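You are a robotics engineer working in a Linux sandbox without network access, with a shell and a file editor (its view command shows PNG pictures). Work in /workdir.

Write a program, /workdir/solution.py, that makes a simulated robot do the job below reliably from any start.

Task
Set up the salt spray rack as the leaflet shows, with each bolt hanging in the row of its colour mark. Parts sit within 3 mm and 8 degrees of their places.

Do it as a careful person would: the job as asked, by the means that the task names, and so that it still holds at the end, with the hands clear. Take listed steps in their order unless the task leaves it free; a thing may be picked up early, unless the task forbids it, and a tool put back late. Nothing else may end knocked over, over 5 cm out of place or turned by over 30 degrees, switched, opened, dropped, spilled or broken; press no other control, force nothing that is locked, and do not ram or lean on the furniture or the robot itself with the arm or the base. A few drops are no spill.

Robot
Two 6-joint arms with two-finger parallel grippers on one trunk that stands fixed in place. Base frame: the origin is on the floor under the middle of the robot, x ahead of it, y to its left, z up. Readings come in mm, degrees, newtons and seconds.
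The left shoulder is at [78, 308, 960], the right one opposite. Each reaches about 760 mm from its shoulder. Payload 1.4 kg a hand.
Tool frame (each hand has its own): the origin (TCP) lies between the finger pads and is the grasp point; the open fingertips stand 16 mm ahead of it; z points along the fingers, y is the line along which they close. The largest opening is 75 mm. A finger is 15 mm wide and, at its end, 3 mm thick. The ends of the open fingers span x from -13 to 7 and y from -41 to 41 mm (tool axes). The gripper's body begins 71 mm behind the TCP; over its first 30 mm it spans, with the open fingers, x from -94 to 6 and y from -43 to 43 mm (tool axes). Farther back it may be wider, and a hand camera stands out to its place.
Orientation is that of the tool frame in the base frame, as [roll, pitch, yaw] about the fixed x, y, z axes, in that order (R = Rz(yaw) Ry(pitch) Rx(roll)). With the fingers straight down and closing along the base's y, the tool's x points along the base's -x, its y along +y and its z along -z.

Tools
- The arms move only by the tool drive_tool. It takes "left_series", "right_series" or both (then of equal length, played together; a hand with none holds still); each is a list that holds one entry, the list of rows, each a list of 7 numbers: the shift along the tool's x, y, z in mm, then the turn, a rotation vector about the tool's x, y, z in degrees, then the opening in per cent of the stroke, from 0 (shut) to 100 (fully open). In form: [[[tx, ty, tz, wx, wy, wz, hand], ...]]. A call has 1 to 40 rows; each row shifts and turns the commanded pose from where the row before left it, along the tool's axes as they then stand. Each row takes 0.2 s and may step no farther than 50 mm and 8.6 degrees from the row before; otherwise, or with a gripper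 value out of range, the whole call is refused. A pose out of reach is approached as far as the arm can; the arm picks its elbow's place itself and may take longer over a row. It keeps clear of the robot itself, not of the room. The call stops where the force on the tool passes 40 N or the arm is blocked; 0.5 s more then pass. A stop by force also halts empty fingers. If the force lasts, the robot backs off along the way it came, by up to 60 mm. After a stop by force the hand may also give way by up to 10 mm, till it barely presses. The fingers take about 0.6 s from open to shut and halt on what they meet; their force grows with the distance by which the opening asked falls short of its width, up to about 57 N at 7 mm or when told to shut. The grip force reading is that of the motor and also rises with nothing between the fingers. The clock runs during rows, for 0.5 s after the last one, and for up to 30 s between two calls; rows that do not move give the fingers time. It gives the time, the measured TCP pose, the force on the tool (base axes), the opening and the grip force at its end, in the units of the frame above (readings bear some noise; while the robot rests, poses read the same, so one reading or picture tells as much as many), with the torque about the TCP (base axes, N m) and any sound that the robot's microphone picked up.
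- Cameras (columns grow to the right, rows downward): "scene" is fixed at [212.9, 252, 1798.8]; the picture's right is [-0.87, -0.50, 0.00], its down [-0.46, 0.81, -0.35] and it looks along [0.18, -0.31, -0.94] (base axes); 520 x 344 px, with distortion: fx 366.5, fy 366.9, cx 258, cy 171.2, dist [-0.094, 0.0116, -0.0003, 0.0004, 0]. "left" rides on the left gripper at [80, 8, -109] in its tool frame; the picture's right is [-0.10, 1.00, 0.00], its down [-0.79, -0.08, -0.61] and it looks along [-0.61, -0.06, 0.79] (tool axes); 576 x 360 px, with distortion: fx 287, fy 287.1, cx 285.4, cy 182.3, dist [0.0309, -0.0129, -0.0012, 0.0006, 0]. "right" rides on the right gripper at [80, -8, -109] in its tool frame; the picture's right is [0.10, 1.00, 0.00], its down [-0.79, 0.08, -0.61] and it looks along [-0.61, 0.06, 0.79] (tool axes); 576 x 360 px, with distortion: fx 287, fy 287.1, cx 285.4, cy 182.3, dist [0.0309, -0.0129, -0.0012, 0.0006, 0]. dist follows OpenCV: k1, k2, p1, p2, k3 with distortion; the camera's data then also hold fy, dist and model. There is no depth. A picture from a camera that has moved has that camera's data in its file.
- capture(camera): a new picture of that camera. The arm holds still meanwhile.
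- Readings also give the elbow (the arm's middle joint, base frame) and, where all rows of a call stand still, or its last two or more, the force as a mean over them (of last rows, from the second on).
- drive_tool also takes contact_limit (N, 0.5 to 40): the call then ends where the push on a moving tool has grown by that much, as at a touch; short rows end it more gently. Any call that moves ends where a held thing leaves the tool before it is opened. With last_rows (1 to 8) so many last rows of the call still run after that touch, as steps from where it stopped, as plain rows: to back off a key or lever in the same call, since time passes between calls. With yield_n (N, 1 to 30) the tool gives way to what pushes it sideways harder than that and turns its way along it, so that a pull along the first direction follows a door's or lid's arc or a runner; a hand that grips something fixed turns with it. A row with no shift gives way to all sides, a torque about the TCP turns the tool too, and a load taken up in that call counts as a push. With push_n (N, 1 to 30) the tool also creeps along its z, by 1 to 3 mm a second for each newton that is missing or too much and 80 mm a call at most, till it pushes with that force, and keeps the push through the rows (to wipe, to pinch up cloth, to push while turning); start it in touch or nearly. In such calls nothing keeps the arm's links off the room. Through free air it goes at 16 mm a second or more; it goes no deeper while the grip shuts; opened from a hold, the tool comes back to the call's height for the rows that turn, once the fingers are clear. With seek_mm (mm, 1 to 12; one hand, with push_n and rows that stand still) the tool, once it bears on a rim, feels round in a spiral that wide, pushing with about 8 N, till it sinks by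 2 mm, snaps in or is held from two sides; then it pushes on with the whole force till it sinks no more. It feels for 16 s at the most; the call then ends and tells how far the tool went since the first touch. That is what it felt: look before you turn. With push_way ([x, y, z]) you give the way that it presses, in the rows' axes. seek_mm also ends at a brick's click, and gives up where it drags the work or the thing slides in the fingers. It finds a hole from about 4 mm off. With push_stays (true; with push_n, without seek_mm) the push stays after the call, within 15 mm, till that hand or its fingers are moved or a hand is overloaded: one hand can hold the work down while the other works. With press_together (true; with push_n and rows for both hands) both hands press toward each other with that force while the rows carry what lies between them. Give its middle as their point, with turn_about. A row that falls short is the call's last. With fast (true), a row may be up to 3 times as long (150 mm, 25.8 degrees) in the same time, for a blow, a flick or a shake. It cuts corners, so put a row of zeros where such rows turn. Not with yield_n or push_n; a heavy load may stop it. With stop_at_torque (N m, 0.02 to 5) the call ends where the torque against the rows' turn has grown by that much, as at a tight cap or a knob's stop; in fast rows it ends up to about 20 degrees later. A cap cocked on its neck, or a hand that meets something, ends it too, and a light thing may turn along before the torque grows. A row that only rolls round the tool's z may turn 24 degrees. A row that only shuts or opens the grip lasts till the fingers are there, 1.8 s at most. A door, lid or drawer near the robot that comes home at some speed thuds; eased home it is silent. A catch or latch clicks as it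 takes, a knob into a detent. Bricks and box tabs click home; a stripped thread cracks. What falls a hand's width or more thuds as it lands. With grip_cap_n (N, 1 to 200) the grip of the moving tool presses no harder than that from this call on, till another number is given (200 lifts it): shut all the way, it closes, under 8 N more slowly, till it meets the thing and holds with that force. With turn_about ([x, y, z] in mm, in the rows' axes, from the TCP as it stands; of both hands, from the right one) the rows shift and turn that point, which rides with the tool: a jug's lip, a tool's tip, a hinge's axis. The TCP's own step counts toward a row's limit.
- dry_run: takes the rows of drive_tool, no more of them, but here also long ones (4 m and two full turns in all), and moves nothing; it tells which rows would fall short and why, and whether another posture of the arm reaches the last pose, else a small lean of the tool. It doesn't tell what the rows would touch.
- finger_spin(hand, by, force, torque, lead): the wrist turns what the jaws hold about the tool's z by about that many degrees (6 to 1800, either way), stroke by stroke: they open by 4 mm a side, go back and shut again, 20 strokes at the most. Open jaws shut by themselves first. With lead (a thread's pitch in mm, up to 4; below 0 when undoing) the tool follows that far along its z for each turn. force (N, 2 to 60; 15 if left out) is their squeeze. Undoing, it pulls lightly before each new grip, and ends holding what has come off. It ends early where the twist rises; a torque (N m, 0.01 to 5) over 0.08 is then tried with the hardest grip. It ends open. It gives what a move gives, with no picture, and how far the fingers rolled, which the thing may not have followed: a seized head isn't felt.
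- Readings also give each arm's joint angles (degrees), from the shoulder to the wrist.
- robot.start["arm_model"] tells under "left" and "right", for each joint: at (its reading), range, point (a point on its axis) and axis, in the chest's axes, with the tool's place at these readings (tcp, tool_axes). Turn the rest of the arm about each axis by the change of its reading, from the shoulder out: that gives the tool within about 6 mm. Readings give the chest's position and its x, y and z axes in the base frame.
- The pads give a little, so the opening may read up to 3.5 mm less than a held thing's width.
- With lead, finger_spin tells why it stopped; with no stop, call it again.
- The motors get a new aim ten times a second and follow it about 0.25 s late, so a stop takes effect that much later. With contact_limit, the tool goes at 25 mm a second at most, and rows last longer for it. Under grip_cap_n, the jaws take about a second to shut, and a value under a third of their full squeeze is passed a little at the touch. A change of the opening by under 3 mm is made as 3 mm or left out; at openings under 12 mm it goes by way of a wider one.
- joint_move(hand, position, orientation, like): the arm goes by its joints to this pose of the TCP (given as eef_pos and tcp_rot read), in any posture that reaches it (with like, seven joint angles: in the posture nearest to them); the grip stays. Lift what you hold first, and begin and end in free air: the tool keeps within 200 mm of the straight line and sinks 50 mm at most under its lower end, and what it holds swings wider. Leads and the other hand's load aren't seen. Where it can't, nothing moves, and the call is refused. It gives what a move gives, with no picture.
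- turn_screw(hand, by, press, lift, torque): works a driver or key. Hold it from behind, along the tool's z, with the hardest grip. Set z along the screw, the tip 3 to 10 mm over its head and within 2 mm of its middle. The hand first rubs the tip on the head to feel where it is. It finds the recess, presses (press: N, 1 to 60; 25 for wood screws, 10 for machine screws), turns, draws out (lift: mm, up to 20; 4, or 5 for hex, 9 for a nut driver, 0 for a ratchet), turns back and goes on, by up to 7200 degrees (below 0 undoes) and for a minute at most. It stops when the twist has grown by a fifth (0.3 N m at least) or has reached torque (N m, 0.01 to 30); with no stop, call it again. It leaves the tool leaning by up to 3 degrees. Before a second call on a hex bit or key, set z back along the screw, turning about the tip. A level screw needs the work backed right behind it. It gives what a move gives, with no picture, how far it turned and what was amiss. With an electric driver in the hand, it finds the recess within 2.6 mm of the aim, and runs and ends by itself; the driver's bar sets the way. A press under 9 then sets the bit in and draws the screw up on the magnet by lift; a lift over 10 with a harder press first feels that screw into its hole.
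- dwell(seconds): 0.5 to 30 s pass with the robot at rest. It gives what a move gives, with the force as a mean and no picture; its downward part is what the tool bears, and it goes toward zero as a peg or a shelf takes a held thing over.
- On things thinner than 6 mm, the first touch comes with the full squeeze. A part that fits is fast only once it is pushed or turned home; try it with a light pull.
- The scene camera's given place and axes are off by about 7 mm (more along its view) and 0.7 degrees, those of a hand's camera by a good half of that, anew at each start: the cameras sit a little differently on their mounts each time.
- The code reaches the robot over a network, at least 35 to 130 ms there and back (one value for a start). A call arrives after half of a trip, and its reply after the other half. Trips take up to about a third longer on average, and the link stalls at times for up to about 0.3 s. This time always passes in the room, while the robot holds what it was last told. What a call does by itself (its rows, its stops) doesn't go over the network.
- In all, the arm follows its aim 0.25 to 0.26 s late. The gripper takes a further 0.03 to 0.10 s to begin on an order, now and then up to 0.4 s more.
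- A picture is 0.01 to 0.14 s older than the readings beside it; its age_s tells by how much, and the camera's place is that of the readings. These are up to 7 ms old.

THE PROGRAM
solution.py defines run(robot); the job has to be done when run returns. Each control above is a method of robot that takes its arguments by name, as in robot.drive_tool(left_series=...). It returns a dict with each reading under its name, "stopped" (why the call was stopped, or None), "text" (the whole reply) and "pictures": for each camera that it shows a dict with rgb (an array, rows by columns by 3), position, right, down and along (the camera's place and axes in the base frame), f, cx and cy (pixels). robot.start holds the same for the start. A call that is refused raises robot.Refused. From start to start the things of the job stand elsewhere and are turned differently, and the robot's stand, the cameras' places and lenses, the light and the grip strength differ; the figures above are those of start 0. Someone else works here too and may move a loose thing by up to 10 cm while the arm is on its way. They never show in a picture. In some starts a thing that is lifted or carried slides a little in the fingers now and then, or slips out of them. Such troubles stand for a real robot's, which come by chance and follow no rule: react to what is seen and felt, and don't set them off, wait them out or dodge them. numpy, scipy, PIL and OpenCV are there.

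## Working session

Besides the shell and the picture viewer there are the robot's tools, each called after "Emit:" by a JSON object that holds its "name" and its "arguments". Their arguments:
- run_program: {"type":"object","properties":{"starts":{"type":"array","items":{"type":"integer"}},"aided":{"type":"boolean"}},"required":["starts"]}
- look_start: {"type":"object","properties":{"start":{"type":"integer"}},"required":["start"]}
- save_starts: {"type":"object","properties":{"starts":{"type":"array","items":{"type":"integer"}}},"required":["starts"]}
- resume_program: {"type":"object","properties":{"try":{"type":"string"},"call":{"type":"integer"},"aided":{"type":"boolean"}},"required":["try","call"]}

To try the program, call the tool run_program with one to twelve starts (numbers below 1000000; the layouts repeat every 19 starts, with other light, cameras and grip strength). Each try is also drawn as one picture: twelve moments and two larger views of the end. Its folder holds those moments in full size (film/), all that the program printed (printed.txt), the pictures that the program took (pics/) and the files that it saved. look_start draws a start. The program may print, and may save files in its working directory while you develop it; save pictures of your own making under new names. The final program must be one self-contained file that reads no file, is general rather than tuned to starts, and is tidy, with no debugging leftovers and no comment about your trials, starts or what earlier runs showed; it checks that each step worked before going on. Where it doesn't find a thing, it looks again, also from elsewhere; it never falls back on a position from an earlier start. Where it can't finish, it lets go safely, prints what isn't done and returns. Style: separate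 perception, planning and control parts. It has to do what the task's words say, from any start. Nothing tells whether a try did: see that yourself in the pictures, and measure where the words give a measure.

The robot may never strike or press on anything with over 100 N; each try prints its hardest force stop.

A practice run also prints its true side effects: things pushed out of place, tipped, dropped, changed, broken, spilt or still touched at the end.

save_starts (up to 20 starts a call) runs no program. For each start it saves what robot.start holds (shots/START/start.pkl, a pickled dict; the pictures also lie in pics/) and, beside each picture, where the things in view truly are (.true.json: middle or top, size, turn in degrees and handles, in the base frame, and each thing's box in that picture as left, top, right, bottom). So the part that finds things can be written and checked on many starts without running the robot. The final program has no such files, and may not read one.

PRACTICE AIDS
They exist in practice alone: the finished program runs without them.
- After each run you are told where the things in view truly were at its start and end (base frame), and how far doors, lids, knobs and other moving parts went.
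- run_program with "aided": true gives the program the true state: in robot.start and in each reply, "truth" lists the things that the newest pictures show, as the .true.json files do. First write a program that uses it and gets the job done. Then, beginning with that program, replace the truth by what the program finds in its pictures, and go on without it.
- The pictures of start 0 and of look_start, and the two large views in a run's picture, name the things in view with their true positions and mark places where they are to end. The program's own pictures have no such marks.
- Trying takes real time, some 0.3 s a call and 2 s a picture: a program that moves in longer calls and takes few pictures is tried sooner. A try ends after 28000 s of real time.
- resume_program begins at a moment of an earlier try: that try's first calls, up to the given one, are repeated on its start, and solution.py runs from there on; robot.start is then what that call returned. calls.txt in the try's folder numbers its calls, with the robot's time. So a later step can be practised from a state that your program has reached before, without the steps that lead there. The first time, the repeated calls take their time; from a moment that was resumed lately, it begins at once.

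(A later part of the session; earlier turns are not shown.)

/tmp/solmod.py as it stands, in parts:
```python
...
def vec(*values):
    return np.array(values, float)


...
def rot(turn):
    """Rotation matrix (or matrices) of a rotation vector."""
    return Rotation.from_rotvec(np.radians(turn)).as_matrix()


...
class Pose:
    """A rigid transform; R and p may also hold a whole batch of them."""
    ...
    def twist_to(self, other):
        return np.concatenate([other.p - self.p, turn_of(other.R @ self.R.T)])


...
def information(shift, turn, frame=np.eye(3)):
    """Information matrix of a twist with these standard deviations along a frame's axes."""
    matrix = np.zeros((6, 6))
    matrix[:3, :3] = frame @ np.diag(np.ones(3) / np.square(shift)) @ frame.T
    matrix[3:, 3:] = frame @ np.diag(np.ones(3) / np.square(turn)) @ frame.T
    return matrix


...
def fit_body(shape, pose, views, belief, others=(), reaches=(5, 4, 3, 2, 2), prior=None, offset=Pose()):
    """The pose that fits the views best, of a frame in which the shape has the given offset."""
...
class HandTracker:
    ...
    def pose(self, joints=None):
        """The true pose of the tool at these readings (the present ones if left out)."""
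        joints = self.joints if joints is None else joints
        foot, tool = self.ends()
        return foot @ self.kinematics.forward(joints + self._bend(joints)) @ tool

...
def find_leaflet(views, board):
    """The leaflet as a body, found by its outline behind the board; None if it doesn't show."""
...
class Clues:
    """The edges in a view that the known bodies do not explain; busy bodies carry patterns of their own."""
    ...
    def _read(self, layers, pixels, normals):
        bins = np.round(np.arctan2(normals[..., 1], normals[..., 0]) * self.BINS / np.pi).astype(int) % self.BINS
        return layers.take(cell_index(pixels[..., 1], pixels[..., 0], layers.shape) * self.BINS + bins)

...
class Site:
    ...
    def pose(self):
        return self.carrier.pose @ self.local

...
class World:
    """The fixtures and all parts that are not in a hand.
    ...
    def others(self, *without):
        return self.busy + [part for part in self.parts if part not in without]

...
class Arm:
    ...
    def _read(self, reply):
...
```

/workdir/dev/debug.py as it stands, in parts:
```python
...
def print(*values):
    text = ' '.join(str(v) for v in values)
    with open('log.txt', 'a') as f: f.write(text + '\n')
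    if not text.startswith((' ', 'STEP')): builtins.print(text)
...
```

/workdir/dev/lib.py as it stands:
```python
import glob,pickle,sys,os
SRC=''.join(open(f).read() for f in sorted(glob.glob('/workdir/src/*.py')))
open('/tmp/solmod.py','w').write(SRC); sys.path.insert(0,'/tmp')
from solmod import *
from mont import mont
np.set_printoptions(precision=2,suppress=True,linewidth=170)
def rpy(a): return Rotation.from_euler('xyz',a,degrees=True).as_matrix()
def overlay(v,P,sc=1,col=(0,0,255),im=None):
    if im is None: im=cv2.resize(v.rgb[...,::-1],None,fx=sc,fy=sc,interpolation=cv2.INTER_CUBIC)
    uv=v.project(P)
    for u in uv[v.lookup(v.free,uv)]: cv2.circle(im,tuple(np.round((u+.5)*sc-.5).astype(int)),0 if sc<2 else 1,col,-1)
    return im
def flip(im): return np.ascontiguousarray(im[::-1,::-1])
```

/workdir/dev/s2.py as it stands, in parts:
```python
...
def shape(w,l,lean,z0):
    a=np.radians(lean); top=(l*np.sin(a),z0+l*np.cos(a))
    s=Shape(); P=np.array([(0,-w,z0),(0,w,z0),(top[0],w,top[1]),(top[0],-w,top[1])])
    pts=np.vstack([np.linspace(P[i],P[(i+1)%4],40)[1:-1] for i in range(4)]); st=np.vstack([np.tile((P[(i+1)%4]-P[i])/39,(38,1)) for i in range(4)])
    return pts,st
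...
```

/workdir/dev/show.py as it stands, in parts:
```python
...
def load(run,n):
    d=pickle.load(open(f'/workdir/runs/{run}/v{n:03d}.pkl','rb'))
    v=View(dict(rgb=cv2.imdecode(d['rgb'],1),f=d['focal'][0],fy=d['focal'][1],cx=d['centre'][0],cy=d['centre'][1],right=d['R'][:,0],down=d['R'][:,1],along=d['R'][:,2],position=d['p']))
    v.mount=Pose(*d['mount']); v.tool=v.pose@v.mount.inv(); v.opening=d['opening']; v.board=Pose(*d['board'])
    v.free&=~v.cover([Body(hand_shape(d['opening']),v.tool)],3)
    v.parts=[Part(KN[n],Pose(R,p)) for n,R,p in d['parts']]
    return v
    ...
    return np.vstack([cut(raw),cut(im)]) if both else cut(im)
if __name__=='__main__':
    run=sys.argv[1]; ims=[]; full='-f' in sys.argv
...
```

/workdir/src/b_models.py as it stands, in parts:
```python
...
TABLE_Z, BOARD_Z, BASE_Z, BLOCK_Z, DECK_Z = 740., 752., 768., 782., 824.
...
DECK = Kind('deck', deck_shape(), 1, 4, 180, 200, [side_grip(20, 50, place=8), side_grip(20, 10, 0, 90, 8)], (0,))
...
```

View /workdir/runs/027_start152/film.png

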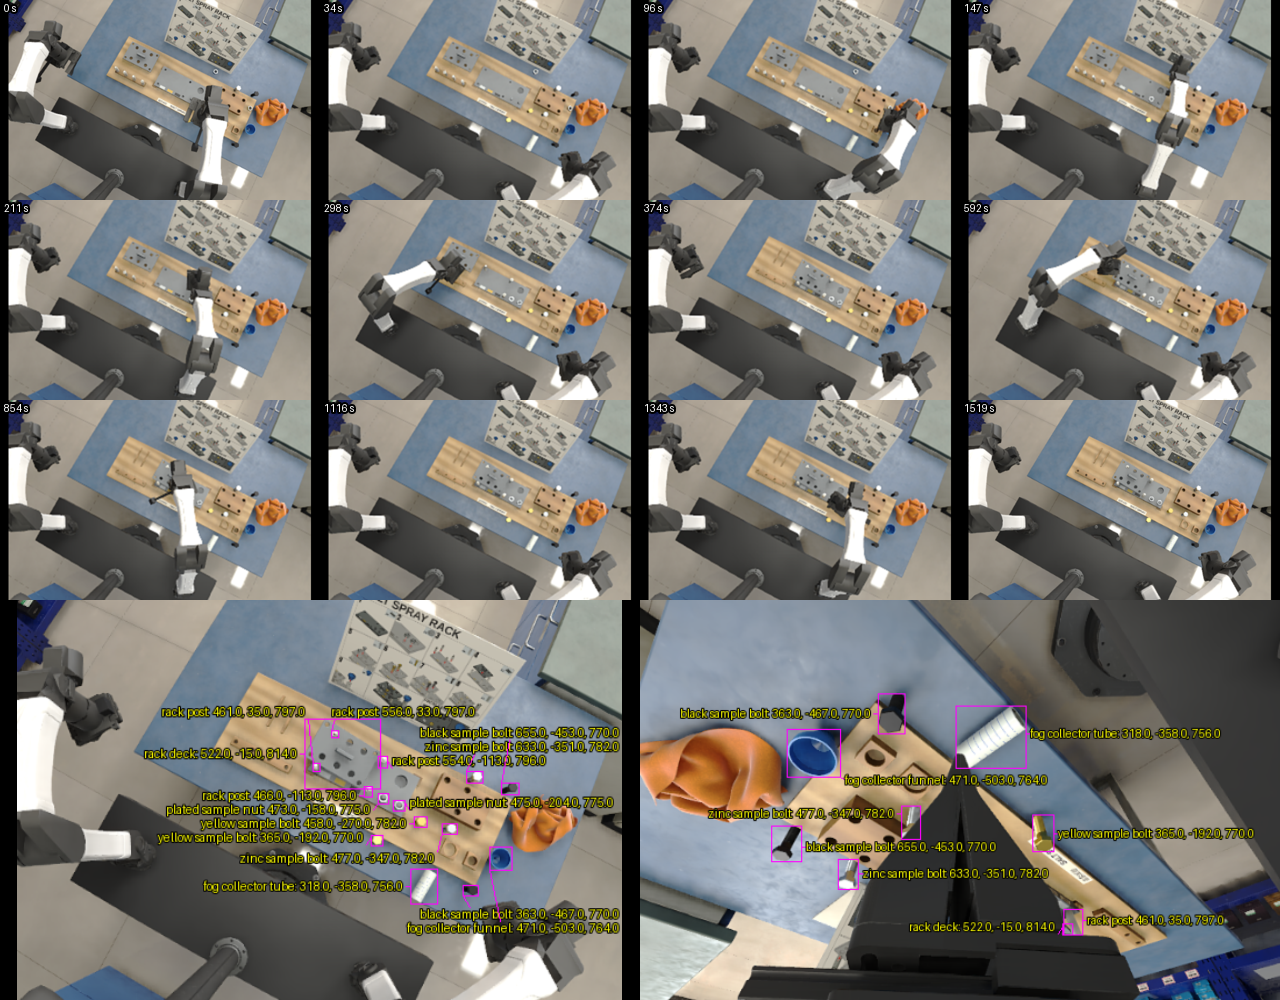

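```bash
cd /workdir/dev; python show.py 027_start152 64 66 67 68 70 72 -f -r; cat ../src/e_scene.py
```

```text
# ======================================================================================
# Perception: what is known of the work place
# ======================================================================================

FLOOR = Body(None, Pose())


class Site:
    """A place for a part on a carrier body.

    depth: how far the part goes in; slide: how far above its seat it may be let go;
    lands: the pose in which it comes to rest, if it is let go leaning."""

    def __init__(self, carrier, local, depth=0., slide=0., lands=None):
        self.carrier, self.local, self.depth, self.slide, self.lands = carrier, local, depth, slide, lands

    @property
    def pose(self):
        return self.carrier.pose @ self.local

    def error(self, part):
        """How far the part is from sitting here, in mm and in degrees."""
        poses = part.pose @ part.kind.alike
        turns = norm(turn_of(poses.R @ self.pose.R.T)) if part.kind.period else angle(poses.axis, self.pose.axis)
        return vec(norm(part.middle - self.pose(part.kind.middle)), turns.min())

    def is_blocked(self, kind, body):
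        """Whether a body lies in, over or under the place that a part of this kind takes up here."""
        return Relief([body]).gap(self.pose(kind.skin) * [1, 1, 0]).min() < 0


class World:
    """The fixtures and all parts that are not in a hand.

    lost: parts that did not show where they were thought to be; hints: places to search first;
    demand: how sure a find has to be, which eases as searches fail; openness: how sure the tube's open end is known."""

    def __init__(self, board):
        self.board = board
        self.fixtures = [Body(shape(), board) for shape in (table_shape, board_shape, base_shape)]
        _, self.block, self.base = self.fixtures
        self.platform = Body(PLATFORM, Pose())
        self.leaflet = self.cloth = None
        self.lost, self.hints, self.demand, self.openness = [], [], 1., 0.
        self.parts = [Part(POST, board @ Pose(None, (x, y, BOARD_Z + 2))) for x, y in POST_SEATS]
        self.parts.append(Part(DECK, board @ Pose(None, DECK_SEAT)))

    @property
    def busy(self):
        """Leaflet, the robot's platform and cloth; till the leaflet is found, the whole strip in which it may stand counts."""
        leaflet = self.leaflet or Body(leaflet_shape(390), self.board @ Pose(None, (LEAFLET_X - 15, 0, 0)))
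        return [leaflet, self.platform] + ([self.cloth] if self.cloth else [])

    def landmarks(self):
        """What a hand's camera finds its place by."""
        return self.fixtures + [part for part in self.parts if part.kind is DECK or part.snug]

    def others(self, *without):
        return self.busy + [part for part in self.parts if part not in without]

    def relief(self, *without):
        return Relief(self.fixtures + self.others(*without) + self.lost)

    def refit(self, body, views, shift=(1.5, 1.5, .5), turn=(1, 1, 6), screens=(), least=.34, sight=15):
        """Fits a body anew: True if it shows where it was thought to be, None if it is out of sight."""
        screens = [other for other in (*self.fixtures, *self.others(body), *screens)
                   if other.shape is not body.shape or other.pose is not body.pose]
        belief = information(shift, turn)
        fit = fit_body(body.shape, body.pose, views, belief, screens)
        if fit.visible < sight:
            return None
        if fit.traced < .5:
            fit = max([fit] + [fit_body(body.shape, start, views, belief, screens, prior=body.pose)
                               for start in scatter(body.pose, np.linalg.inv(belief), 9)[1:]],
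                      key=lambda option: option.traced)
        if isinstance(body, Part) and abs(body.pose.axis[2]) < .7:
            echoes = [fit_body(body.shape, fit.pose.shifted(shift * fit.pose.axis), views, belief, screens)
                      for shift in body.kind.echoes]
            fit = max([fit] + [echo for echo in echoes if echo.visible >= sight],
                      key=lambda option: option.traced + .04 * (option is fit))
        print('    refit', body.kind.name if isinstance(body, Part) else 'base', round(fit.traced, 2), round(fit.visible), body.pose.twist_to(fit.pose))  # DEBUG
        if fit.traced <= least:
            return False
        body.pose = fit.pose
        if isinstance(body, Part) and body.kind is TUBE:
            self.turn_right_way(body, views)
        return True

    def turn_right_way(self, tube, views):
        """Adds what the views tell of the tube's ends, and turns its pose end over end if that speaks against it."""
        screens, reverse = self.fixtures + self.others(tube), tube.pose @ Pose(rot([180, 0, 0]), TUBE.length * UP)
        self.openness += sum(looks_open(view, tube.pose, screens) - looks_open(view, reverse, screens) for view in views)
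        print('    openness', round(self.openness, 1))  # DEBUG
        if self.openness < 0:
            tube.pose = reverse
        self.openness = min(abs(self.openness), 2.5)

    def lose(self, part):
        if part in self.parts:
            self.parts.remove(part)
        self.lost.append(part)
        self.hints.append(part.middle)
        if part.kind is TUBE:
            self.openness = 0.

    def audit(self, views, parts):
        """Checks these parts against the views that were taken near them."""
        for part in parts:
            near = [view for view in views if norm(view.pose.p - part.middle) < 420 and view.sees(part.middle)]
            if len(near) > 1 and self.refit(part, near, turn=(1, 1, 3), screens=self.lost, sight=30) is False:
                print('  audit lost', part.kind.name, part.middle)  # DEBUG
                self.lose(part)

    def missing(self):
        """The kinds of the parts whose place is not known."""
        known = [part.kind for part in self.parts]
        return [kind for kind in KINDS for _ in range(kind.count - known.count(kind))]

    def discover(self, views, berths, thorough):
        """Searches the views for the missing parts: where they were, in the berths (parts posed where
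        one may be stuck), then anywhere. Gives the places that need a closer look."""
        self.leaflet = self.leaflet or find_leaflet(views, self.board)
        self.cloth = self.cloth or find_cloth(views, self.board, self.fixtures)
        for guess in (*self.lost, *berths):
            if (guess.kind in self.missing() and all(norm(guess.middle - part.middle) > 12 for part in self.parts)
                    and self.refit(guess, views, (2, 2, 1), (2, 2, 20), least=.4, sight=50)):
                guess.studied = True
                self.adopt([guess], views)
        if not self.missing():
            return []
        ground = Relief(self.fixtures + self.busy[:1] + [part for part in self.parts if part.kind is DECK])
        found, doubts = find_parts(views, self.missing(), self.fixtures + self.parts, self.busy, ground,
                                   self.demand, thorough)
        for part in found:
            part.pose = levelled(part, ground)
            if part.kind is TUBE:
                self.turn_right_way(part, views)
        self.adopt(found, views)
        self.demand = max(self.demand - .05 * (not found), .78)
        return doubts

    def adopt(self, found, views):
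        """Takes in parts that were found; each bolt gets one of the finishes that are missing."""
        screens = self.fixtures + self.others() + found
        known = [part.finish for part in self.parts]
        open_ = [finish for finish in FINISHES for _ in range(2 - known.count(finish))]
        tones = [(part, tone(views, part, self.board, screens)) for part in found if part.kind is BOLT]
        tones = [(part, BOLT_TONES[part.finish] if seen is None else seen)
                 for part, seen in tones if seen is not None or part.finish in open_]
        finishes = sort_by_tone([seen for _, seen in tones], open_, BOLT_TONES)
        for index, finish in finishes.items():
            tones[index][0].finish = finish
        self.parts += [part for part in found if part.kind is not BOLT] + [tones[index][0] for index in finishes]
        self.lost = [part for part in self.lost if part not in self.parts and part.kind in self.missing()]
        for part in found: print('  found', part.kind.name, part.finish, part.middle, part.pose.axis)  # DEBUG

    def read_marks(self, views):
        """The row that is marked for each finish; None unless all three marks show."""
        marks = [Body(Shape().box(MARK_X - 7, MARK_X + 7, DECK_Y + row - 15, DECK_Y + row + 15, BASE_Z - .1, BASE_Z),
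                      self.board) for row in ROWS]
        tones = [tone(views, mark, self.board, self.fixtures + self.others()) for mark in marks]
        if any(seen is None for seen in tones):
            return None
        return {finish: ROWS[index] for index, finish in sort_by_tone(tones, FINISHES, MARK_TONES).items()}
```

View /workdir/v/a.png

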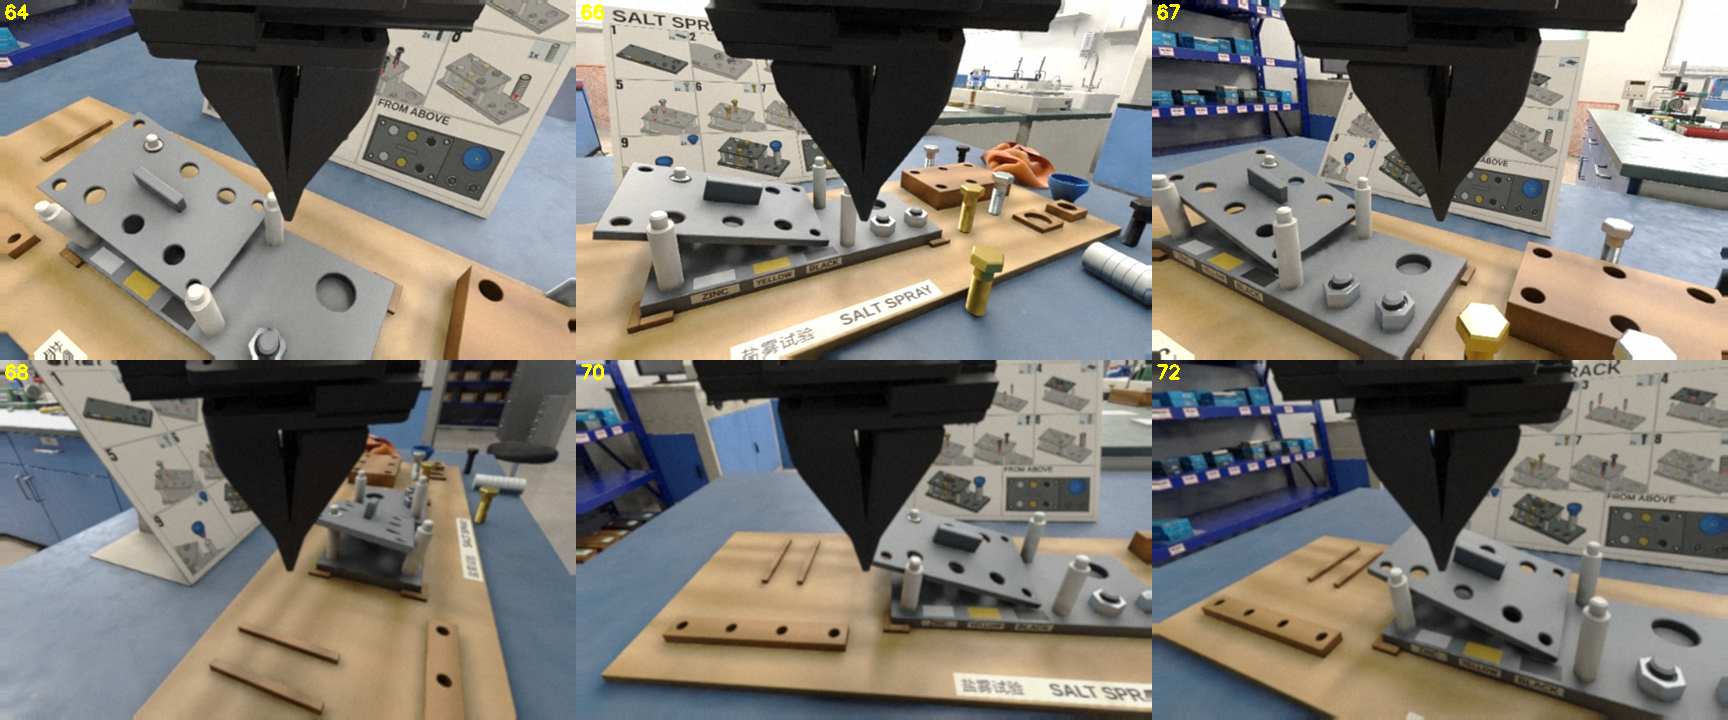

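```bash
cd /workdir; cat src/e_detect.py
```

```text
# ======================================================================================
# Perception: finding the loose things
# ======================================================================================

def in_sight(view, points, screens):
    """Which points are in the picture and not hidden."""
    seen = view.sees(points)
    for body in screens:
        seen[seen] = ~body.hides(points[seen], view.pose.p)
    return seen


def colours_at(view, points, screens):
    """Pixel colours of the points that are in sight."""
    return view.lookup(view.rgb, view.project(points[in_sight(view, points, screens)])).astype(float)


def grid(x0, x1, y0, y1, z, cell):
    xs, ys = np.meshgrid(np.arange(x0, x1 + 1e-6, cell), np.arange(y0, y1 + 1e-6, cell), indexing='ij')
    return np.dstack([xs, ys, np.full_like(xs, z)])


def redness(rgb):
    return np.log((rgb[..., 0] + 20) / (rgb[..., 1] + 20))


def find_leaflet(views, board):
    """The leaflet as a body, found by its outline behind the board; None if it doesn't show."""
    shape, best = leaflet_shape(), (0, None)
    places = board(grid(LEAFLET_X - 28, LEAFLET_X + 28, -180, 180, 0, 4).reshape(-1, 3))
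    for yaw in np.arange(-12, 13, 1.5):
        turn, rating = board.R @ rot([0, 0, yaw]), 0
        points, steps = shape.points[::2] @ turn.T, shape.tangents[::2] @ turn.T
        for view in views:
            pixels = view.project(points + places[:, None])
            normals = view.normals(points + places.mean(0), steps)[1]
            rating = rating + ((view.contrast(view.lookup(view.tensor, pixels), normals)[0] - .15)
                               * view.lookup(view.free, pixels)).sum(1)
        best = max(best, (rating.max(), Pose(turn, places[rating.argmax()])), key=lambda option: option[0])
    if best[1] is None:
        return None
    fit = fit_body(shape, best[1], views, information((5, 5, .3), (.1, .1, 1.5)))
    return Body(shape, fit.pose) if fit.share > .3 and fit.matched > 25 else None


def find_cloth(views, board, fixtures):
    """The orange cloth as a body: the space that looks redder than the wood from every side."""
    wood = [colours_at(view, board(grid(-100, 120, -390, 390, BOARD_Z, 15).reshape(-1, 3)), fixtures) for view in views]
    level = np.median(redness(np.vstack(wood)))
    floor = board(grid(*TABLE, TABLE_Z, 6).reshape(-1, 3)).reshape(-1, int((TABLE[3] - TABLE[2]) / 6) + 1, 3)
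    cells = floor + np.arange(4, 65, 6)[:, None, None, None] * UP
    seen, red = np.zeros(cells.shape[:3]), np.zeros(cells.shape[:3])
    for view in views:
        on_wood = view.cover([fixtures[1]])
        mask = (redness(view.rgb.astype(np.float32)) > level + np.where(on_wood, .22, 0)).astype(np.uint8)
        mask = cv2.morphologyEx(mask, cv2.MORPH_CLOSE, np.ones((7, 7), np.uint8))
        pixels = view.project(cells)
        seen += view.lookup(view.free, pixels)
        red += view.lookup(view.free & (mask > 0), pixels)
    filled = np.logical_and.accumulate((seen >= 2) & (red >= .9 * seen), axis=0)
    count, labels, stats, _ = cv2.connectedComponentsWithStats(
        cv2.morphologyEx(filled[2].astype(np.uint8), cv2.MORPH_OPEN, np.ones((5, 5), np.uint8)))
    if count < 2 or stats[1:, cv2.CC_STAT_AREA].max() < 100:
        return None
    patch = cv2.dilate((labels == 1 + stats[1:, cv2.CC_STAT_AREA].argmax()).astype(np.uint8), np.ones((5, 5), np.uint8))
    points = np.vstack([cells[filled & (patch > 0)], floor[filled[0] & (patch > 0)]])
    ways = np.vstack([circle(1, z, 14) for z in (-1, .3, 1.5)])
    return Body(Shape().solid(points[np.unique((points @ ways.T).argmax(0))]), Pose())


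class Clues:
    """The edges in a view that the known bodies do not explain; busy bodies carry patterns of their own."""

    BINS = 8

    def __init__(self, view, plain, busy):
        self.view = view
        points, steps = visible_edges(view, plain, busy)
        known = np.zeros(view.free.shape, np.uint8)
        ends = np.stack([view.project(points - steps / 2), view.project(points + steps / 2)], 1)
        cv2.polylines(known, list(ends[(ends > -1e3).all((1, 2))].round().astype(np.int32)), False, 1, 4)
        normals = circle(1, 0, 2 * self.BINS)[:self.BINS].astype(np.float32)
        self.edges = np.dstack([view.contrast(view.tensor, normal)[0] * (known == 0) for normal in normals])
        self.open = view.free & view.cover(plain, -3) & ~view.cover(busy, 3)
        near = cv2.dilate(self.edges, np.ones((5, 5), np.uint8))
        chance = np.where(self.open[..., None], .3, cv2.blur(near, (41, 41)) + .2) * np.where(known, .3, 1)[..., None]
        self.score = ((near - chance) * view.free[..., None]).astype(np.float32)
        self.marked = cv2.morphologyEx(((self.edges.max(2) > .55) & self.open).astype(np.uint8), cv2.MORPH_CLOSE,
                                       cv2.getStructuringElement(cv2.MORPH_ELLIPSE, (19, 19)))

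    def explain(self, body):
        cover = self.view.cover([body], 2)
        self.open &= ~cover
        self.edges[cover], self.score[cover] = 0, -.1

    def _read(self, layers, pixels, normals):
        bins = np.round(np.arctan2(normals[..., 1], normals[..., 0]) * self.BINS / np.pi).astype(int) % self.BINS
        return layers.take(cell_index(pixels[..., 1], pixels[..., 0], layers.shape) * self.BINS + bins)

    def rate(self, points, steps, shifts):
        """How well the edge samples meet unexplained edges, for each of their shifts."""
        pixels, normals, weight = self.view.normals(points, steps)
        slopes = self.view.project(points[:, None] + np.eye(3)) - pixels[:, None]
        return weight @ self._read(self.score, pixels[:, None] + shifts @ slopes, normals[:, None])

    def support(self, body, screens):
        """The amount of the body's edges that lies on unexplained edges, and their whole amount."""
        pixels, normals, weight = self.view.normals(*body.edges(self.view.pose.p, screens))
        weight = weight * self.view.lookup(self.view.free, pixels)
        return vec(weight @ self._read(self.edges, pixels, normals), weight.sum())


def likely_spots(clues, ground):
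    """Places where the views agree that something stands, as (agreement, place), the clearest first."""
    heights = ground.heights[::2, ::2]
    cells = np.argwhere((heights > TABLE_Z - 1) & (heights < DECK_Z + 10))
    floor = np.column_stack([ground.CORNER + cells * 2 * ground.CELL, heights[tuple(cells.T)]])
    agreement = np.zeros(heights.shape, np.float32)
    for rise in (10, 25, 50):
        seen, marked = 1., 0.
        for clue in clues:
            pixels = clue.view.project(floor + rise * UP)
            seen = seen + clue.view.lookup(clue.open, pixels)
            marked = marked + clue.view.lookup(clue.open * clue.marked, pixels)
        agreement[tuple(cells.T)] += np.maximum(marked / seen - .35, 0)
    agreement = cv2.GaussianBlur(agreement, (0, 0), 2)
    peaks = np.argwhere((agreement > .04) & (agreement == cv2.dilate(agreement, np.ones((9, 9), np.uint8))))
    return sorted(((agreement[tuple(peak)], ground.CORNER + peak * 2 * ground.CELL) for peak in peaks),
                  key=lambda spot: -spot[0])


def resting_places(kind, turn, spots, ground, propped):
    """Where the part's middle lies when it rests over those of the spots that bear it in this attitude.
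    A propped part may lean on anything, and stand in a hollow."""
    skin = (kind.skin - kind.middle) @ turn.T
    skin = skin[skin[:, 2] < skin[:, 2].min() + (60 if kind is TUBE else 22)]
    skin = skin[::1 + len(skin) // 70]
    gaps = ground.gap(np.moveaxis(np.pad(spots, ((0, 0), (0, 1))).T[:, :, None] + skin.T[:, None], 0, -1))
    lowest = gaps.min(1)
    touching = gaps < lowest[:, None] + 2.5
    borne = propped | (touching @ (1. * (skin @ circle(1, 0, 6).T > -4))).all(1)
    places = np.column_stack([spots, -lowest])[borne & (-lowest > TABLE_Z) & (-lowest < DECK_Z + 70)]
    return np.vstack([places - sunk * UP for sunk in ((0, 5, 10) if propped else (0,))])


def guess_pose(kind, spot, clues, ground, propped):
    """The best rough pose of a part that covers a spot, with its rating."""
    offsets, best = grid(-60, 60, -60, 60, 0, 3).reshape(-1, 3)[:, :2], (0, None)
    for turn in kind.slants if propped else kind.rests:
        axis = turn[:2, 2] * kind.length * .4
        along = np.clip(offsets @ axis / (axis @ axis + 1e-6), -1, 1)
        near = norm(offsets - along[:, None] * axis) < (50 if kind is DECK else 26 if kind is FUNNEL else 19)
        places = resting_places(kind, turn, offsets[near] + spot, ground, propped)
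        if len(places) > 1:
            centre = np.median(places, 0)
            body = Body(kind.shape, Pose(turn, centre - turn @ kind.middle))
            rating = sum(2 * clue.rate(*(array[::2] for array in body.edges(clue.view.pose.p)), places - centre)
                         for clue in clues)
            if rating.max() > best[0]:
                best = (rating.max(), body.pose.shifted(places[rating.argmax()] - centre))
    return best


def looks_open(view, pose, screens):
    """How much a view speaks for (above 0) or against the tube's open end being the one that the pose's z points to.
    The rings of its scale run nearer to that end, and the rim there is brighter than the inside."""
    def levels(points):
        points = pose(points)
        red = cv2.remap(view.rgb[..., 0].astype(np.float32), view.project(points).astype(np.float32), None, cv2.INTER_LINEAR)
        return np.where(in_sight(view, points.reshape(-1, 3), screens).reshape(red.shape), red, np.nan)

    eye, vote = pose.inv()(view.pose.p), 0.
    arc = circle(16.1, 0, 48, phase=np.degrees(np.arctan2(eye[1], eye[0])))[np.arange(-4, 5)]
    profile = levels(arc + np.arange(33.5, 79.1, .5)[:, None, None] * UP).mean(1)
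    dips = (profile[:-10] + profile[10:]) / 2 - profile[5:-5]
    rings = vec(*(dips[first:first + 10].max() for first in range(0, len(dips), 18)))
    if norm(eye[:2]) > 25 and np.isfinite(rings[-1]) and np.isfinite(rings[:-1]).any():
        usual = np.nanmedian(rings[:-1])
        vote += np.clip((rings[-1] - .4 * usual - .5) / 4, -1, 1) * np.clip(usual / 5, 0, 1)
    rim, inside = np.log(levels(np.array([circle(radius, TUBE.length, 16) for radius in (14.6, 11.5)])) + 10)
    eye = eye - TUBE.length * UP
    if view.focal[0] * eye[2] / (eye @ eye) > .45 and np.isfinite(rim - inside).sum() > 7:
        vote += np.clip((np.nanpercentile(rim - inside, 60) - .25) / .15, -1, 1)
    return vote


def identify(spot, kinds, clues, ground, screens, propped):
    """The part that explains a spot best, how sure that is (1 is beyond doubt) and its merit."""
    middle = vec(*spot, 20 - ground.gap(vec(*spot, 0)))
    clues = sorted((clue for clue in clues if clue.view.sees(middle)),
                   key=lambda clue: norm(clue.view.pose.p - middle) / (clue.view.sees(middle + circle(25, 0, 6)).mean() + .1))
    best = (None, 0., 0.)
    for kind in kinds if len(clues) > 1 else ():
        rating, pose = guess_pose(kind, spot, clues[:4], ground, propped)
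        if rating > 25:
            fit = fit_body(kind.shape, pose, [clue.view for clue in clues[:6]], information(5, 10), screens, (5, 4, 3, 3, 2, 2))
            part = Part(kind, fit.pose)
            met, whole = sum(clue.support(part, screens) for clue in clues[:6])
            if fit.share * (met - .2 * whole) > best[2]:
                sure = min(fit.share / .38, met / (whole + 10) / .35, fit.matched / 85)
                best = (part, sure, fit.share * (met - .2 * whole))
    return best


def find_parts(views, wanted, plain, busy, ground, least, thorough):
    """Searches the views for a list of kinds: gives the parts that are found with a sureness of least or more, and
    the places that need a closer look. A thorough search goes over the clearest of those again, for parts at any slant."""
    def lacking():
        return [kind for kind in kinds if sum(part.kind is kind for _, part in found) < wanted.count(kind)]

    def examine(spot, choice, propped):
        part, sure, merit = identify(spot, choice, clues, ground, plain + busy + [part for _, part in found], propped)
        print('  examine', spot, propped, part and part.kind.name, round(sure, 2), round(merit), part and (part.middle, part.pose.axis))  # DEBUG
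        if sure >= least:
            found.append((merit, part))
            for clue in clues:
                clue.explain(part)
        return sure

    clues = [Clues(view, plain, busy) for view in views]
    kinds, found, doubts, tried = [kind for kind in KINDS if kind in wanted], [], [], []
    spots = likely_spots(clues, ground)
    while spots and len(tried) < 12 + len(wanted):
        agreement, spot = spots.pop(0)
        if agreement < .3 and not lacking():
            break
        if all(norm(spot - other) > 14 for other in tried):
            sure = examine(spot, kinds, False)
            if sure >= least:
                spots = likely_spots(clues, ground)
            else:
                tried.append(spot)
                doubts.append((sure + agreement, vec(*spot, 15 - ground.gap(vec(*spot, 0)))))
    doubts = [place for _, place in sorted(doubts, key=lambda doubt: -doubt[0])]
    for place in doubts[:3 * thorough]:
        examine(place[:2], [kind for kind in lacking() if kind is not DECK], True)
    found.sort(key=lambda item: -item[0])
    return [part for kind in kinds for part in [part for _, part in found if part.kind is kind][:wanted.count(kind)]], doubts


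def levelled(part, ground):
    """The pose of a part, set right if it very nearly rests on level ground."""
    kind, axis = part.kind, part.pose.axis
    tilt = kind.poises[abs(kind.poises - angle(axis, UP)).argmin()]
    levels = ground.gap(part.pose(kind.skin) * [1, 1, 0])
    if abs(tilt - angle(axis, UP)) > (9 if np.ptp(levels) < 1 else 4 * (tilt == 0)):
        return part.pose
    lying = Pose(attitude(np.degrees(np.arctan2(axis[1], axis[0])), tilt, 30))
    turn = align(axis, lying.axis) @ part.pose.R
    if tilt % 180 and kind.period:
        turns = (lying @ kind.alike).R
        turn = turns[norm(turn_of(turns @ turn.T)).argmin()]
    pose = Pose(turn, part.middle - turn @ kind.middle)
    gap = ground.gap(pose(kind.skin)).min()
    return pose.shifted(-gap * UP) if abs(gap) < 4 else part.pose


def tone(views, body, board, screens):
    """Yellowness and brightness of a body, beside those of the board's wood in the same pictures."""
    wood, tones = board(grid(-100, 120, -390, 390, BOARD_Z, 15).reshape(-1, 3)), []
    for view in views:
        middle = np.vstack(body.hulls()).mean(0)
        nearer = [other for other in screens if isinstance(other, Part) and other is not body
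                  and norm(other.middle - view.pose.p) < norm(middle - view.pose.p) - 15]
        own = view.rgb[view.cover([body], -2) & view.free & ~view.cover(nearer)].astype(float)
        reference = colours_at(view, wood, screens)
        if len(own) > 60 and len(reference) > 10:
            r, g, b = (np.log(own + 8) - np.log(np.median(reference, 0) + 8)).T
            tones.append((np.median((r + g) / 2 - b), np.median(g)))
    return np.median(tones, 0) if tones else None


def sort_by_tone(tones, finishes, typical):
    """The finish of each tone, such that each of the listed finishes is given once at the most."""
    costs = np.reshape([norm(seen - typical[finish]) ** 2 for seen in tones for finish in finishes], (len(tones), len(finishes)))
    return {index: finishes[choice] for index, choice in zip(*linear_sum_assignment(costs))}
```

```bash
cd /workdir; sed -n 1,175p src/a_geometry.py
```

```text
import numpy as np
import cv2
from scipy.linalg import block_diag
from scipy.optimize import linear_sum_assignment
from scipy.spatial import ConvexHull
from scipy.spatial.transform import Rotation

# ======================================================================================
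# Geometry (mm and degrees, base frame unless noted)
# ======================================================================================

UP = np.array([0., 0., 1.])


def vec(*values):
    return np.array(values, float)


def norm(v):
    return np.linalg.norm(v, axis=-1)


def unit(v):
    return v / np.maximum(norm(v), 1e-9)[..., None]


def joined(parts):
    return [np.concatenate(column) for column in zip(*parts)]


def rot(turn):
    """Rotation matrix (or matrices) of a rotation vector."""
    return Rotation.from_rotvec(np.radians(turn)).as_matrix()


def turn_of(matrix):
    """Rotation vector of a rotation matrix."""
    return np.degrees(Rotation.from_matrix(matrix).as_rotvec())


def angle(a, b):
    return np.degrees(np.arccos(np.clip((unit(a) * unit(b)).sum(-1), -1, 1)))


def align(a, b):
    """The smallest rotation that takes direction a to direction b."""
    return rot(unit(np.cross(a, b)) * angle(a, b)[..., None])


def skew(v):
    return np.cross(np.eye(3), v)


class Pose:
    """A rigid transform; R and p may also hold a whole batch of them."""

    def __init__(self, R=None, p=(0, 0, 0)):
        self.R = np.eye(3) if R is None else np.asarray(R, float)
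        self.p = np.zeros(self.R.shape[:-1]) + p

    def __matmul__(self, other):
        return Pose(self.R @ other.R, (self.R @ other.p[..., None])[..., 0] + self.p)

    def __getitem__(self, index):
        return Pose(self.R[index], self.p[index])

    def __call__(self, points):
        if np.ndim(points) == 1:
            return self.R @ np.asarray(points, float) + self.p
        return points @ np.swapaxes(self.R, -1, -2) + self.p[..., None, :]

    @property
    def axis(self):
        return self.R[..., 2]

    def inv(self):
        back = np.swapaxes(self.R, -1, -2)
        return Pose(back, -(back @ self.p[..., None])[..., 0])

    def shifted(self, shift):
        p = self.p + shift
        return Pose(np.broadcast_to(self.R, p.shape[:-1] + (3, 3)), p)

    def moved(self, twist, centre=None):
        """Turned by twist[3:] about a centre (its own origin), then shifted by twist[:3]."""
        centre = self.p if centre is None else centre
        turn = rot(twist[3:])
        return Pose(turn @ self.R, turn @ (self.p - centre) + centre + twist[:3])

    def twist_to(self, other):
        return np.concatenate([other.p - self.p, turn_of(other.R @ self.R.T)])


def circle(radius, z, count, x=0., y=0., phase=0.):
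    a = np.radians(phase + np.arange(count) * 360 / count)
    return np.column_stack([x + radius * np.cos(a), y + radius * np.sin(a), np.full(count, z)])


class Shape:
    """Convex pieces, for sight lines and clearance, and the edges that a camera sees."""

    def __init__(self, step=3.):
        self.step = step
        self.hulls, self.planes, self.cones = [], [], []
        self.points = np.zeros((0, 3))
        self.tangents = np.zeros((0, 3))

    def solid(self, corners):
        corners = np.array(corners, float)
        self.hulls.append(corners)
        self.planes.append(np.unique(ConvexHull(corners).equations.round(5), axis=0))
        return self

    def _mark(self, points, tangents):
        self.points = np.vstack([self.points, points])
        self.tangents = np.vstack([self.tangents, tangents])
        return self

    def _samples(self, a, b):
        count = max(1, int(round(norm(b - a) / self.step)))
        step = (b - a) / count
        return a + (np.arange(count)[:, None] + .5) * step, np.tile(step, (count, 1))

    def line(self, a, b):
        return self._mark(*self._samples(np.array(a, float), np.array(b, float)))

    def loop(self, corners):
        for a, b in zip(corners, np.roll(corners, 1, axis=0)):
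            self.line(a, b)
        return self

    def ring(self, radius, z, x=0., y=0.):
        count = max(14, int(2 * np.pi * radius / self.step))
        along = circle(2 * np.pi * radius / count, 0, count, phase=90)
        return self._mark(circle(radius, z, count, x, y), along)

    def patch(self, x0, x1, y0, y1, z):
        return self.loop([(x0, y0, z), (x1, y0, z), (x1, y1, z), (x0, y1, z)])

    def prism(self, top, z0, foot=False):
        top = np.array(top, float)
        bottom = top * [1, 1, 0] + z0 * UP
        self.solid(np.vstack([top, bottom])).loop(top)
        for a, b in zip(top, bottom):
            self.line(a, b)
        return self.loop(bottom) if foot else self

    def box(self, x0, x1, y0, y1, z0, z1, foot=False):
        return self.prism([(x0, y0, z1), (x1, y0, z1), (x1, y1, z1), (x0, y1, z1)], z0, foot)

    def cone(self, r0, z0, r1, z1, x=0., y=0.):
        self.cones.append((r0, z0, r1, z1, x, y))
        return self.solid(np.vstack([circle(r0, z0, 14, x, y), circle(r1, z1, 14, x, y)]))

    def edges(self, eye):
        """Edge samples and their steps, with the outlines of the round sides seen from eye."""
        found = [(self.points, self.tangents)]
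        for r0, z0, r1, z1, x, y in self.cones:
            cosine = (r0 + (r1 - r0) * (eye[2] - z0) / (z1 - z0)) / (np.hypot(eye[0] - x, eye[1] - y) + 1e-6)
            if abs(cosine) < 1:
                for a in np.arctan2(eye[1] - y, eye[0] - x) + np.arccos(cosine) * vec(-1, 1):
                    out = vec(np.cos(a), np.sin(a), 0)
                    found.append(self._samples(vec(x, y, z0) + r0 * out, vec(x, y, z1) + r1 * out))
        return np.vstack([f[0] for f in found]), np.vstack([f[1] for f in found])

    def hides(self, points, eye, skin=.25):
        """Which points lie behind or inside the shape, seen from eye."""
        hidden = np.zeros(len(points), bool)
        rays = unit(points - eye)
        for hull, planes in zip(self.hulls, self.planes):
            middle = hull.mean(0)
            aside = (middle - eye) @ (middle - eye) - (rays @ (middle - eye)) ** 2
            near = np.flatnonzero((aside < ((hull - middle) ** 2).sum(1).max()) & ~hidden)
            if len(near):
                at_point = points[near] @ planes[:, :3].T + planes[:, 3] + skin
```

```bash
cd /workdir/dev; cat > d1.py <<'E'
from show import *
import time
def spread_score(clue, blur):
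    size=2*blur+1
    near=cv2.GaussianBlur(cv2.dilate(clue.edges,np.ones((size,size),np.uint8)),(0,0),blur/2)
    return (near-np.maximum(cv2.blur(near,(41,41)),.1))*clue.view.free[...,None]
def find_fallen_deck(place, clues, screens, seed=0, count=40000):
    rng=np.random.default_rng(seed)
    top=(DECK.shape.points[:,2]>7)&(DECK.shape.tangents[:,2]==0)
    points,steps=DECK.shape.points[top][::3],DECK.shape.tangents[top][::3]
    tries=rng.uniform((-70,-70,TABLE_Z,-40,-40,-60),(70,70,DECK_Z+25,40,40,60),(count,6))+np.pad(place[:2],(0,4))
    for blur in (5,5,4,4,3,3,2,2):
        rating=0
        for clue in clues[:4]:
            layers=spread_score(clue,blur); r=[]
            for chunk in np.array_split(tries,1+len(tries)//4000):
                poses=Pose(rot(chunk[:,3:]),chunk[:,:3])
                pixels,normals,weight=clue.view.normals(poses(points),steps@np.swapaxes(poses.R,1,2))
                r.append((clue._read(layers,pixels,normals)).sum(1))
            rating=rating+np.concatenate(r)
        best=tries[np.argsort(-rating)[:100]]
        tries=np.vstack([best,(best+rng.normal(size=(30,100,6))*blur*vec(.7,.7,.7,.7,.7,.5)).reshape(-1,6)])
    return Pose(rot(best[0,3:]),best[0,:3]),rating.max()
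if __name__=='__main__':
  run=sys.argv[1]
  for first in map(int,sys.argv[2:]):
    views=[load(run,n) for n in range(first,first+5)]; w=World(views[0].board); w.parts=views[0].parts
    w.leaflet=find_leaflet(views,w.board)
    clues=[Clues(v,w.fixtures+w.parts,w.busy) for v in views]
    for seed in range(3):
        t=time.time(); pose,r=find_fallen_deck(vec(521,-38,870),clues,[],seed)
        fit=fit_body(DECK.shape,pose,views,information(5,10),w.fixtures+w.others(),(5,4,3,3,2,2))
        print(first,round(time.time()-t,1),round(r,1),fit.pose(vec(0,0,15)),fit.pose.axis,round(fit.share,2),round(fit.traced,2),round(fit.visible),pose.twist_to(fit.pose))
E
python d1.py 027_start152 63 68 73 78
```

```text
63 8.4 165.5 [523.58 -13.92 813.49] [-0.13 -0.28  0.95] 0.61 0.73 1504 [-0.37 -0.24  0.94 -0.95  0.15  0.22]
63 7.8 166.0 [523.58 -13.92 813.49] [-0.13 -0.28  0.95] 0.61 0.73 1504 [ 0.41 -0.37  0.79 -0.66  0.05 -0.21]
63 7.7 165.2 [523.58 -13.92 813.49] [-0.13 -0.28  0.95] 0.61 0.73 1504 [-0.06 -0.42  0.68 -0.93  0.06  0.13]
68 7.3 144.8 [523.85 -14.08 813.37] [-0.14 -0.27  0.95] 0.55 0.66 1432 [-0.58  1.07  1.97 -0.08  0.06  0.32]
68 7.3 146.1 [523.85 -14.08 813.37] [-0.14 -0.27  0.95] 0.55 0.66 1432 [-0.39  0.9   1.13 -0.12  0.59  0.34]
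68 7.7 145.3 [523.85 -14.08 813.37] [-0.14 -0.27  0.95] 0.55 0.66 1432 [ 0.15  0.26  1.03 -0.97 -0.14 -0.34]
73 7.0 179.5 [523.71 -13.86 813.43] [-0.14 -0.28  0.95] 0.53 0.65 1598 [-0.9   0.13  0.4  -0.18  1.1  -0.07]
73 7.8 179.7 [523.71 -13.86 813.43] [-0.14 -0.28  0.95] 0.53 0.65 1598 [-0.52 -0.44 -0.49 -0.2   0.82 -0.42]
73 7.4 180.1 [523.71 -13.86 813.43] [-0.14 -0.28  0.95] 0.53 0.65 1598 [-0.54  0.98  1.   -0.01  0.71 -0.11]
78 7.8 95.4 [523.68 -13.98 813.42] [-0.14 -0.28  0.95] 0.5 0.59 987 [ 0.46  0.26 -0.17  0.15  1.46 -0.01]
78 8.0 95.1 [523.69 -13.99 813.41] [-0.14 -0.28  0.95] 0.5 0.59 987 [-0.03  1.08  0.65  0.21  1.93  0.56]
78 7.7 95.3 [523.69 -13.98 813.42] [-0.14 -0.28  0.95] 0.5 0.59 987 [-0.05 -0.25  0.34  0.83  1.35  0.61]
```

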